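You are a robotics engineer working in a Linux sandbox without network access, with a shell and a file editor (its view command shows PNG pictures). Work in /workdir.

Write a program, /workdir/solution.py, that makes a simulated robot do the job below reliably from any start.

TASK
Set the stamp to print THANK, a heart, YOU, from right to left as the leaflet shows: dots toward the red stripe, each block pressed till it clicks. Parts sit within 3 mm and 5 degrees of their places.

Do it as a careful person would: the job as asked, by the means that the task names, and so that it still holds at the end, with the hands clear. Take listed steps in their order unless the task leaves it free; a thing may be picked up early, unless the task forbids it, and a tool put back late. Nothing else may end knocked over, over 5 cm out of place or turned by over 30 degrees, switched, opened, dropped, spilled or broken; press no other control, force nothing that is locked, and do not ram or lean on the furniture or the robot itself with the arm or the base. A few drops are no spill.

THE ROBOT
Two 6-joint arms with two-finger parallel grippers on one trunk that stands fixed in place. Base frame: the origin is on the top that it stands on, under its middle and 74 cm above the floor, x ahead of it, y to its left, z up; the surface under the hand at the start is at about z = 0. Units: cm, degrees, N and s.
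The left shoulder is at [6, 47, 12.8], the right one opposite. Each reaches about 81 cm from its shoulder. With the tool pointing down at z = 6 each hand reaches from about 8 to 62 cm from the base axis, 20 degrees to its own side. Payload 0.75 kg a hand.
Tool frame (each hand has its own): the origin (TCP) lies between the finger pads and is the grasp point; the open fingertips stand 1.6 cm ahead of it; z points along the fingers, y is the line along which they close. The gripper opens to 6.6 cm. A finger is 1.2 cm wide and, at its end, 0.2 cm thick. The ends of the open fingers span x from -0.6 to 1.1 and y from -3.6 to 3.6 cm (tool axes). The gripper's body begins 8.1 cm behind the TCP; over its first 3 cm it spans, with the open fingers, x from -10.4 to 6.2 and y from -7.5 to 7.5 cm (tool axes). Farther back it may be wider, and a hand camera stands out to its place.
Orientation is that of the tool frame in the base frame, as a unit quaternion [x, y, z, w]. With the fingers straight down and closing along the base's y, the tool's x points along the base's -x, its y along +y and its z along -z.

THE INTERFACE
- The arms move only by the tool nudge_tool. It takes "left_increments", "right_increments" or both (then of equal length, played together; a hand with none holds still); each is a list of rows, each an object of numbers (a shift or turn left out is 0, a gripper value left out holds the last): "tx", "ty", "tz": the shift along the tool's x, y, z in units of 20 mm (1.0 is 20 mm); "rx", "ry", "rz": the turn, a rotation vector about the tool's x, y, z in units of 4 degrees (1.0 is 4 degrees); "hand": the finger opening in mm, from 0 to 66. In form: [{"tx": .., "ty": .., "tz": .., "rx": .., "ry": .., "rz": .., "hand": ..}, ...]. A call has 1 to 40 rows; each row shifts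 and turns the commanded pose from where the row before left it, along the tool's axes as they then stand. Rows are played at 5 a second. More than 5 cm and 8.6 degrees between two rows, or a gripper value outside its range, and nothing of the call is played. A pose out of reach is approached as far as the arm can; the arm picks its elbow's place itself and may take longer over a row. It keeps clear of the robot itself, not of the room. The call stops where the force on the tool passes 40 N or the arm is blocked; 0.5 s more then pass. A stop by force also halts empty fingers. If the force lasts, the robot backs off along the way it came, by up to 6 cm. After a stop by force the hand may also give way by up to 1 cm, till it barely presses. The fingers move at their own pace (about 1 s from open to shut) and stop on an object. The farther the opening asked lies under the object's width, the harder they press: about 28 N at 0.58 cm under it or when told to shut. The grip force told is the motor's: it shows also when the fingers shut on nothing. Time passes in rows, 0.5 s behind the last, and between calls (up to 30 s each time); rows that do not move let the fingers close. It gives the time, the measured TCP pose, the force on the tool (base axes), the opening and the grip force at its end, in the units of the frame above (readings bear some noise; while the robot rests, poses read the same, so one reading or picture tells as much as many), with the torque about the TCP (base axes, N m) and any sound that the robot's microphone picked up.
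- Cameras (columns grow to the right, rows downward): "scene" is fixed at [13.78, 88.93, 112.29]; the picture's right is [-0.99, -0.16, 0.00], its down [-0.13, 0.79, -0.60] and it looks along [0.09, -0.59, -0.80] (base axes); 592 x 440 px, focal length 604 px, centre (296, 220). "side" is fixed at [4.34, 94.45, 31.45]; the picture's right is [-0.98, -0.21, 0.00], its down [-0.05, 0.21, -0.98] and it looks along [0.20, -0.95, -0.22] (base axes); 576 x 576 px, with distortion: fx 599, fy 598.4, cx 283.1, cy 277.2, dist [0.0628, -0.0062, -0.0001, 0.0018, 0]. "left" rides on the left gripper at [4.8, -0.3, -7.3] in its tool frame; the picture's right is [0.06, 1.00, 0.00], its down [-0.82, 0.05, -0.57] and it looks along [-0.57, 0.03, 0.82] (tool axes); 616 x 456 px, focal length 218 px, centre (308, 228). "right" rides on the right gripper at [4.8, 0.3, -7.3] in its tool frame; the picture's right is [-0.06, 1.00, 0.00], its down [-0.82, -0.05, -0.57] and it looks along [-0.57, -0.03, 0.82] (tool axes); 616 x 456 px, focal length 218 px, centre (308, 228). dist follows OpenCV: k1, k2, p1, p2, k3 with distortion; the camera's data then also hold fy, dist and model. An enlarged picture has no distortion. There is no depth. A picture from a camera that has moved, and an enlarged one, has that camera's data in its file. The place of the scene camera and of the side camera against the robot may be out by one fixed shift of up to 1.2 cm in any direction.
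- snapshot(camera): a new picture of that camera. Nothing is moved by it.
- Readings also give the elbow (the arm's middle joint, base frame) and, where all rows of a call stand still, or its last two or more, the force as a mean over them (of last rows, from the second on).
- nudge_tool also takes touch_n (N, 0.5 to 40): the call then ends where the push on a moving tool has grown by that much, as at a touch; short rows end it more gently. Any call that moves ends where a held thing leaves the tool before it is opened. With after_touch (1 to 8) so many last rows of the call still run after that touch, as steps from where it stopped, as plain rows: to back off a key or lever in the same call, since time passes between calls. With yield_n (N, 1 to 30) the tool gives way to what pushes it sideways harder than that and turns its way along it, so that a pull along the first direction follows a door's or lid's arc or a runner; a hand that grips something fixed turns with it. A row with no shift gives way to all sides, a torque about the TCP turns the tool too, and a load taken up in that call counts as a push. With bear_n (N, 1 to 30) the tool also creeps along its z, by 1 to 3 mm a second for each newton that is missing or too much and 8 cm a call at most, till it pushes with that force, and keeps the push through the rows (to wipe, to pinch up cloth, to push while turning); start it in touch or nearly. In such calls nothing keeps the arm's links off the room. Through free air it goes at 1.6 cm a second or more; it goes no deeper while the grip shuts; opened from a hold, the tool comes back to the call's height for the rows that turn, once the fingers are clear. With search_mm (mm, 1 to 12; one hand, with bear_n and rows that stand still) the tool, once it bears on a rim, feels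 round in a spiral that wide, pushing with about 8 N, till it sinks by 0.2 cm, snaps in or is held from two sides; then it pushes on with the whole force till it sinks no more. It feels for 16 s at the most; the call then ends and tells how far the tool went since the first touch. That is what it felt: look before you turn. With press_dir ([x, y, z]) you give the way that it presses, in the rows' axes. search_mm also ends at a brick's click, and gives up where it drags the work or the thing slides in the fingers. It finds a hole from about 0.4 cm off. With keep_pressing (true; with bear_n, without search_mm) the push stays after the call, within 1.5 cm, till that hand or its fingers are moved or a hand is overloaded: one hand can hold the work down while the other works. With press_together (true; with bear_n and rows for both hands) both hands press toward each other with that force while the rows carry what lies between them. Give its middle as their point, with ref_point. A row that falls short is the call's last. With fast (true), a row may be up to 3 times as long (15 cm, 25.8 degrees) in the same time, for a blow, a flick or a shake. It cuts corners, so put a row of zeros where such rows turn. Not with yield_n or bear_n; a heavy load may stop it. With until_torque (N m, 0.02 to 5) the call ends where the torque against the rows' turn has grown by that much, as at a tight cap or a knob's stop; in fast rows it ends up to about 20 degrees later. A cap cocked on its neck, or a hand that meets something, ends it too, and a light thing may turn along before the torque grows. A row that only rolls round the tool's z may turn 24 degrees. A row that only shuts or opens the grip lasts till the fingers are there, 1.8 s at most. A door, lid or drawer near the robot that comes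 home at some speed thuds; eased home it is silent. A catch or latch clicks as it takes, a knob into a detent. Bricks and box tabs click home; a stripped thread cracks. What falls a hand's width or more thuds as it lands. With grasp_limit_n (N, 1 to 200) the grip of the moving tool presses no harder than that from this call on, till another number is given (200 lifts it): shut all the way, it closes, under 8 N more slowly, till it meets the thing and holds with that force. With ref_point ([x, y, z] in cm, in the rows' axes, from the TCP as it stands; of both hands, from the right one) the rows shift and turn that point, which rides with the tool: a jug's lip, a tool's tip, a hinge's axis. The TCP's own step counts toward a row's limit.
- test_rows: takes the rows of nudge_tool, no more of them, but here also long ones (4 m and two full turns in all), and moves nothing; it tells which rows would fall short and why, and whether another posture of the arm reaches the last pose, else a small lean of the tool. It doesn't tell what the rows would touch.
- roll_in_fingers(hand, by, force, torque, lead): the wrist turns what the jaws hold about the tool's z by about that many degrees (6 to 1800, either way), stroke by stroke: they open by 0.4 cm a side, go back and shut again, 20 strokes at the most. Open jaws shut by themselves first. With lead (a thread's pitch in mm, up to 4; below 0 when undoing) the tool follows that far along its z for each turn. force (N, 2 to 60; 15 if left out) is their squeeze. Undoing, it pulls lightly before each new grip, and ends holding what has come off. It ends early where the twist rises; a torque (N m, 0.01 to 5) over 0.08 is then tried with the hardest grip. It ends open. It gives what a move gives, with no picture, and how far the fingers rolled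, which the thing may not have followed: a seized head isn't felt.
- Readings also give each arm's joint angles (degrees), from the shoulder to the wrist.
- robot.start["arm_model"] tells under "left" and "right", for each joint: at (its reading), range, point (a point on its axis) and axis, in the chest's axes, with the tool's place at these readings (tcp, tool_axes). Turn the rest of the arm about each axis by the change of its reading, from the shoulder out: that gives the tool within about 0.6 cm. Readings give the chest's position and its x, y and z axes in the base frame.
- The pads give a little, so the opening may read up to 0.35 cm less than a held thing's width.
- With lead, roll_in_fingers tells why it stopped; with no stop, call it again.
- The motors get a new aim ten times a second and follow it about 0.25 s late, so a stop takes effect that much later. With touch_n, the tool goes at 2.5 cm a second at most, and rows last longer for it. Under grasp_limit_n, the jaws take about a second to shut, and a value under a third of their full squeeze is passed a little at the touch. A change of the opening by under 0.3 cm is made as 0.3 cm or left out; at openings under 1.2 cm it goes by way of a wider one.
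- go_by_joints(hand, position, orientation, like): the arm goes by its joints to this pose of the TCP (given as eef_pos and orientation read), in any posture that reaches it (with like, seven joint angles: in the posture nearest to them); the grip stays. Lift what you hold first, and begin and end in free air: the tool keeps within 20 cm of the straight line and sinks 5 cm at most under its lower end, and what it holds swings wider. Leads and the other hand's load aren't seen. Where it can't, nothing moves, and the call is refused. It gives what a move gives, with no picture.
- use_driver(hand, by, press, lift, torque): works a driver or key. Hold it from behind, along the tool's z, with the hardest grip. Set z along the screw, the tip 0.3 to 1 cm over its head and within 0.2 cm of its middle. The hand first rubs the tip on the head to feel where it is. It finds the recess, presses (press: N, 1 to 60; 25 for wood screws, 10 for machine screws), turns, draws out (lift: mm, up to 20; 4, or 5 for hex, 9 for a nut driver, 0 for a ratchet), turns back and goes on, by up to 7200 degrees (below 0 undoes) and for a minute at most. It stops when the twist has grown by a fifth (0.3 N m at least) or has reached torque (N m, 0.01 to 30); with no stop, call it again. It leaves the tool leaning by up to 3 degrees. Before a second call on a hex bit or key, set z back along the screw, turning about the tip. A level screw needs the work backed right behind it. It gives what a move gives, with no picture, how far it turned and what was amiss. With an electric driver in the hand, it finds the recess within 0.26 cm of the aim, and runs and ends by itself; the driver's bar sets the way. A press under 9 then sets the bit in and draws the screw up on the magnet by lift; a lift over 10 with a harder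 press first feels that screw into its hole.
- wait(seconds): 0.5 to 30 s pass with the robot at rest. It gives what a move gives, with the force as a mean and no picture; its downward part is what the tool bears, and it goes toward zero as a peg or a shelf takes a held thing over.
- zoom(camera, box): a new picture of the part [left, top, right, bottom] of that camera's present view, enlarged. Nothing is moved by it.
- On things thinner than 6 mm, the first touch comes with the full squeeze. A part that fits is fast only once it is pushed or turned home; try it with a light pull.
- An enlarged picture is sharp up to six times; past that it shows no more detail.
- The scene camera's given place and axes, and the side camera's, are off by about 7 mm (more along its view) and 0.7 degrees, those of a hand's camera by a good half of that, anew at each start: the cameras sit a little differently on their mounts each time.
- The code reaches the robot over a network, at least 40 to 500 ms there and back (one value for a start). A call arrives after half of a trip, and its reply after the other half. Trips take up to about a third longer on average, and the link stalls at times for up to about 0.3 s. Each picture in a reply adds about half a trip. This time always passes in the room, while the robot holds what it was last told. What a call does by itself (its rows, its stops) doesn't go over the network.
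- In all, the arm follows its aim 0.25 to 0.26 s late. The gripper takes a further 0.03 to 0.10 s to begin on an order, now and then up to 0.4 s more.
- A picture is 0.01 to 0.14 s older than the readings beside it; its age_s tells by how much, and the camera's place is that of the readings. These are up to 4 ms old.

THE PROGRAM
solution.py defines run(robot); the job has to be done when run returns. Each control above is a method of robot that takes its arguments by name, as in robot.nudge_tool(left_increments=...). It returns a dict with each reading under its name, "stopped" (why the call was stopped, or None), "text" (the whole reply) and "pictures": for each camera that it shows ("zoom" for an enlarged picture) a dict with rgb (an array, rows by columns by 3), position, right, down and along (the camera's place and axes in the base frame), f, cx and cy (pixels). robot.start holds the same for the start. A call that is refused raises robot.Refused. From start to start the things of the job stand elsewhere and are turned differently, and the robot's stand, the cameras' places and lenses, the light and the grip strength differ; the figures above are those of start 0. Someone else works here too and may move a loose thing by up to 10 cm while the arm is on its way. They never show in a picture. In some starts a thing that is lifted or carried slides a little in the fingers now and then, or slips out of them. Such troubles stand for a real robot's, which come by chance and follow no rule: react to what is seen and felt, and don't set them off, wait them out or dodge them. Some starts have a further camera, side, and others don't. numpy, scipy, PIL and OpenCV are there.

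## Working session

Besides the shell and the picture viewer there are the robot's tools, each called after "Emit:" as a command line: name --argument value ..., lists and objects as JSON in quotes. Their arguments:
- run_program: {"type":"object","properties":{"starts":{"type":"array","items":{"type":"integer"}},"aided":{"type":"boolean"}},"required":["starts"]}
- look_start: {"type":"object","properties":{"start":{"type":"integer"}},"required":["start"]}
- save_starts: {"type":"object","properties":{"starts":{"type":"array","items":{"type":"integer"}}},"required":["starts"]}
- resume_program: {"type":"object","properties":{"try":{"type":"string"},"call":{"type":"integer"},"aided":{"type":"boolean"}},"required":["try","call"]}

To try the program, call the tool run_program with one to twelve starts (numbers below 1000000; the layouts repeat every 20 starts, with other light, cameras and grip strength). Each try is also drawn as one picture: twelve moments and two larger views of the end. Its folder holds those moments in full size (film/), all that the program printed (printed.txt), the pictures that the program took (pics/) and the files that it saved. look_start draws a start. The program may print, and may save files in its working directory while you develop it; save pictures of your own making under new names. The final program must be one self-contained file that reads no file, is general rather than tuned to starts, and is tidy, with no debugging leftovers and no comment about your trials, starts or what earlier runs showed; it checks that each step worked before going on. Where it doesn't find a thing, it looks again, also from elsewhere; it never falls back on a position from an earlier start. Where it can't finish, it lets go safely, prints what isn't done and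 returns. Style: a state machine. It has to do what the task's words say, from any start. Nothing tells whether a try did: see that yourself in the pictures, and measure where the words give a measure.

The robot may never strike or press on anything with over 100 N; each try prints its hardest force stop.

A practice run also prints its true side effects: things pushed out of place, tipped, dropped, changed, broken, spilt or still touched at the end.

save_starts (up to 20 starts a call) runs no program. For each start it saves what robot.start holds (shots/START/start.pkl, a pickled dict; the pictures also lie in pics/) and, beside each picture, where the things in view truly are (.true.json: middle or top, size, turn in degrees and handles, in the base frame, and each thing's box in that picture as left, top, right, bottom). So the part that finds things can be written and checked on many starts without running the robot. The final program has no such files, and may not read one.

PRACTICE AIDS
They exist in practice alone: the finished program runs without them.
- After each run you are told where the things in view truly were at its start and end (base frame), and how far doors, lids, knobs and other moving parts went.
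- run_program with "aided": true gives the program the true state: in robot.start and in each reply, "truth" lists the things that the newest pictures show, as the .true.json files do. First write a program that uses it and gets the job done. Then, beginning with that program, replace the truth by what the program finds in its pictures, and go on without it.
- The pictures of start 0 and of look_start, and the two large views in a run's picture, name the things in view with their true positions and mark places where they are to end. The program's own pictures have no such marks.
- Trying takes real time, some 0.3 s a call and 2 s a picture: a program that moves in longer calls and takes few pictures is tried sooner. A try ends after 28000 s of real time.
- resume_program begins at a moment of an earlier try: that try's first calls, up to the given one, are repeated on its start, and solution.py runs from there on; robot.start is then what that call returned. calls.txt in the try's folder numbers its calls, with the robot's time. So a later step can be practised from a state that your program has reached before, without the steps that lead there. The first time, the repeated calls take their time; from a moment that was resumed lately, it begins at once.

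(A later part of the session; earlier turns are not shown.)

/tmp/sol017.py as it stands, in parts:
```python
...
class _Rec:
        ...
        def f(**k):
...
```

```bash
cd /workdir; cmp solution.py /tmp/final038.py && echo same; ls runs/038_start204 runs/038_start204/film | head -40; ls runs/038_start204/pics | tail -12; cat runs/038_*/printed.txt | sort | uniq -c
python3 - <<'E'
import glob,cv2,numpy as np
ims=[]
for d in sorted(glob.glob('runs/038_start*')):
    fs=sorted((f for f in glob.glob(d+'/pics/*.png') if 'zoom' not in f),key=lambda f:int(f.split('/')[-1].split('_')[0]))
    im=cv2.imread(fs[-2]); im=cv2.resize(im,(462,342),interpolation=cv2.INTER_AREA); cv2.putText(im,d[-3:],(4,18),0,.6,(0,255,255),2); ims.append(im)
cv2.imwrite('/tmp/m.png',np.vstack([np.hstack(ims[i:i+4]) for i in range(0,12,4)]))
E
```

```text
same
runs/038_start204:
calls.txt
film
film.png
pics
printed.txt
solution.py

runs/038_start204/film:
00_0s.png
01_48s.png
02_90s.png
03_154s.png
04_249s.png
05_383s.png
06_532s.png
07_775s.png
08_907s.png
09_1132s.png
10_1326s.png
11_1571s.png
976_zoom.json
976_zoom.png
979_left.json
979_left.png
982_left.json
982_left.png
983_zoom.json
983_zoom.png
991_left.json
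991_left.png
992_zoom.json
992_zoom.png
     12 All nine blocks are set and have clicked.
```

View /tmp/m.png

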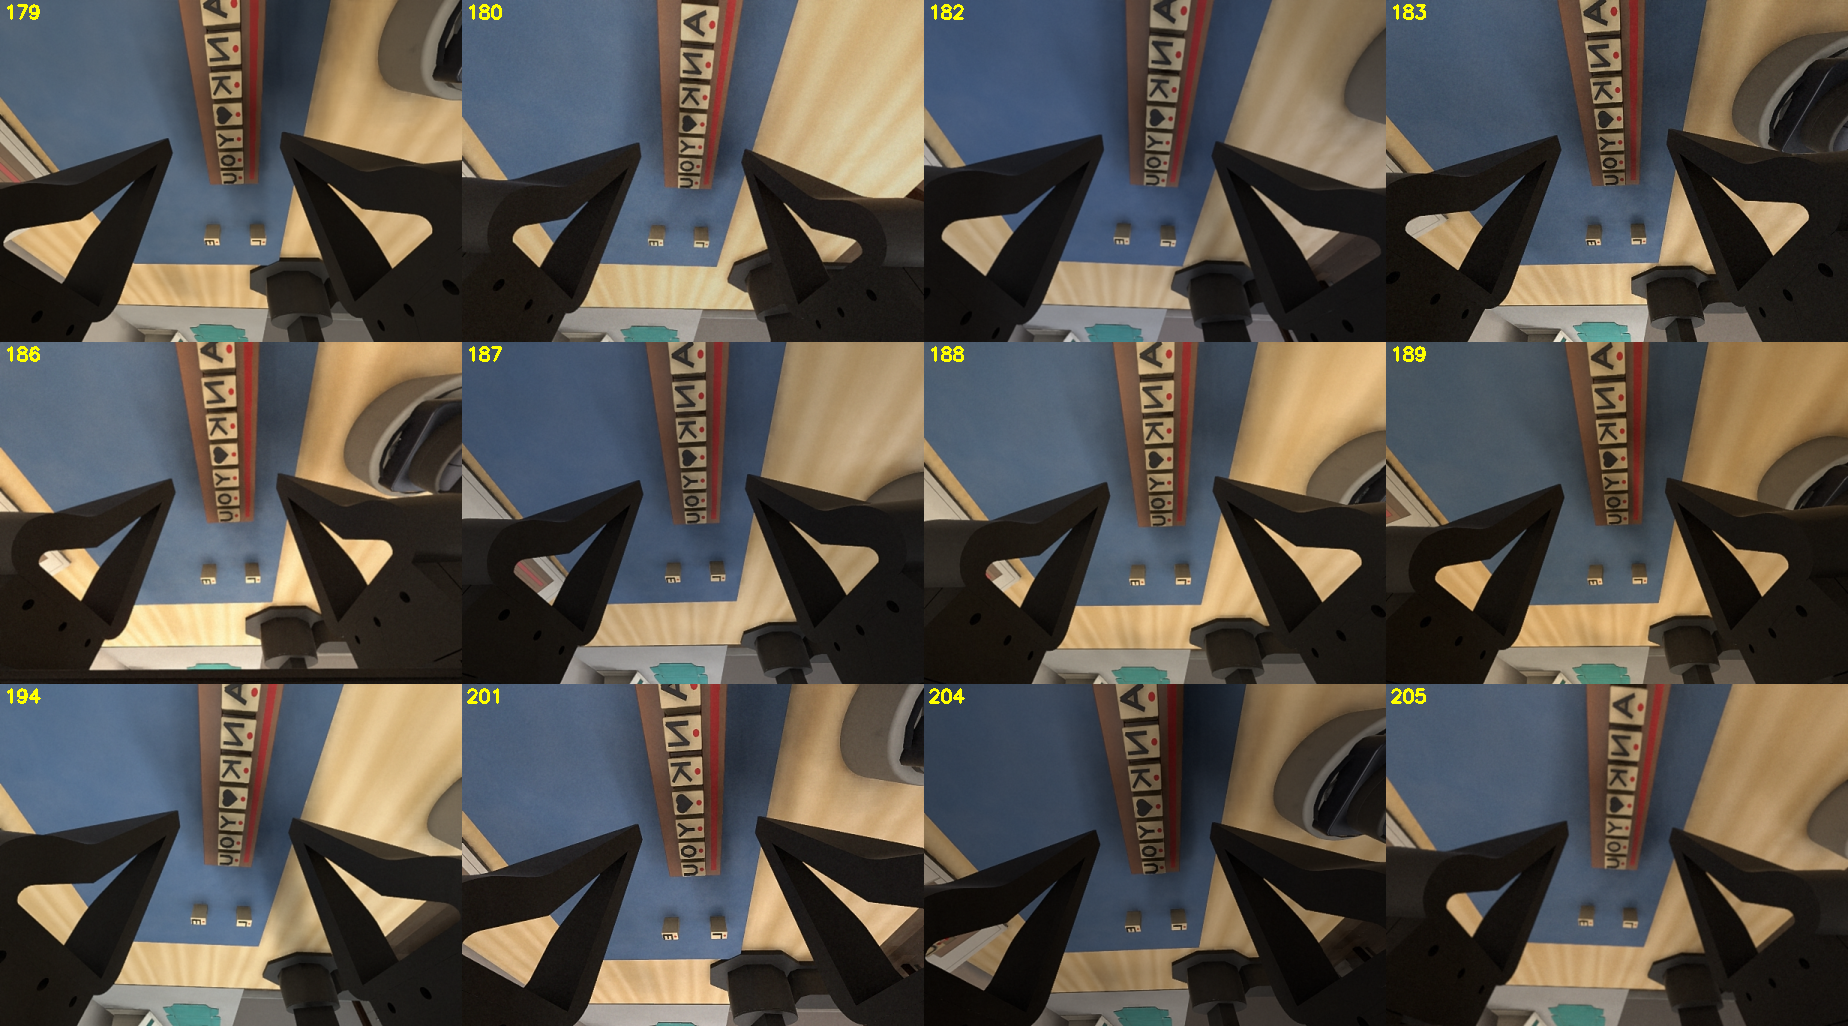

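View /workdir/runs/038_start204/film.png

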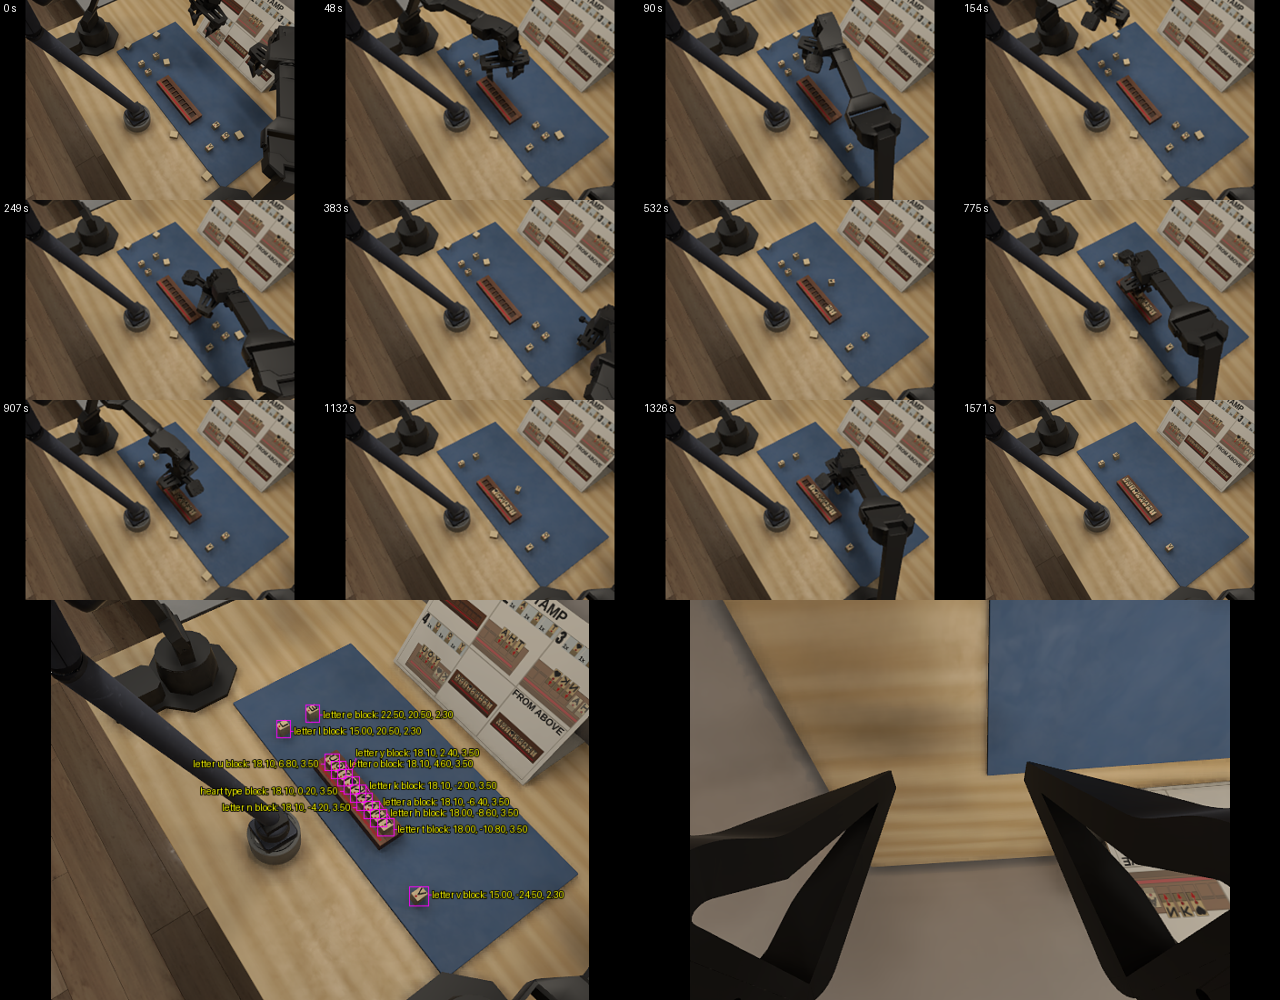

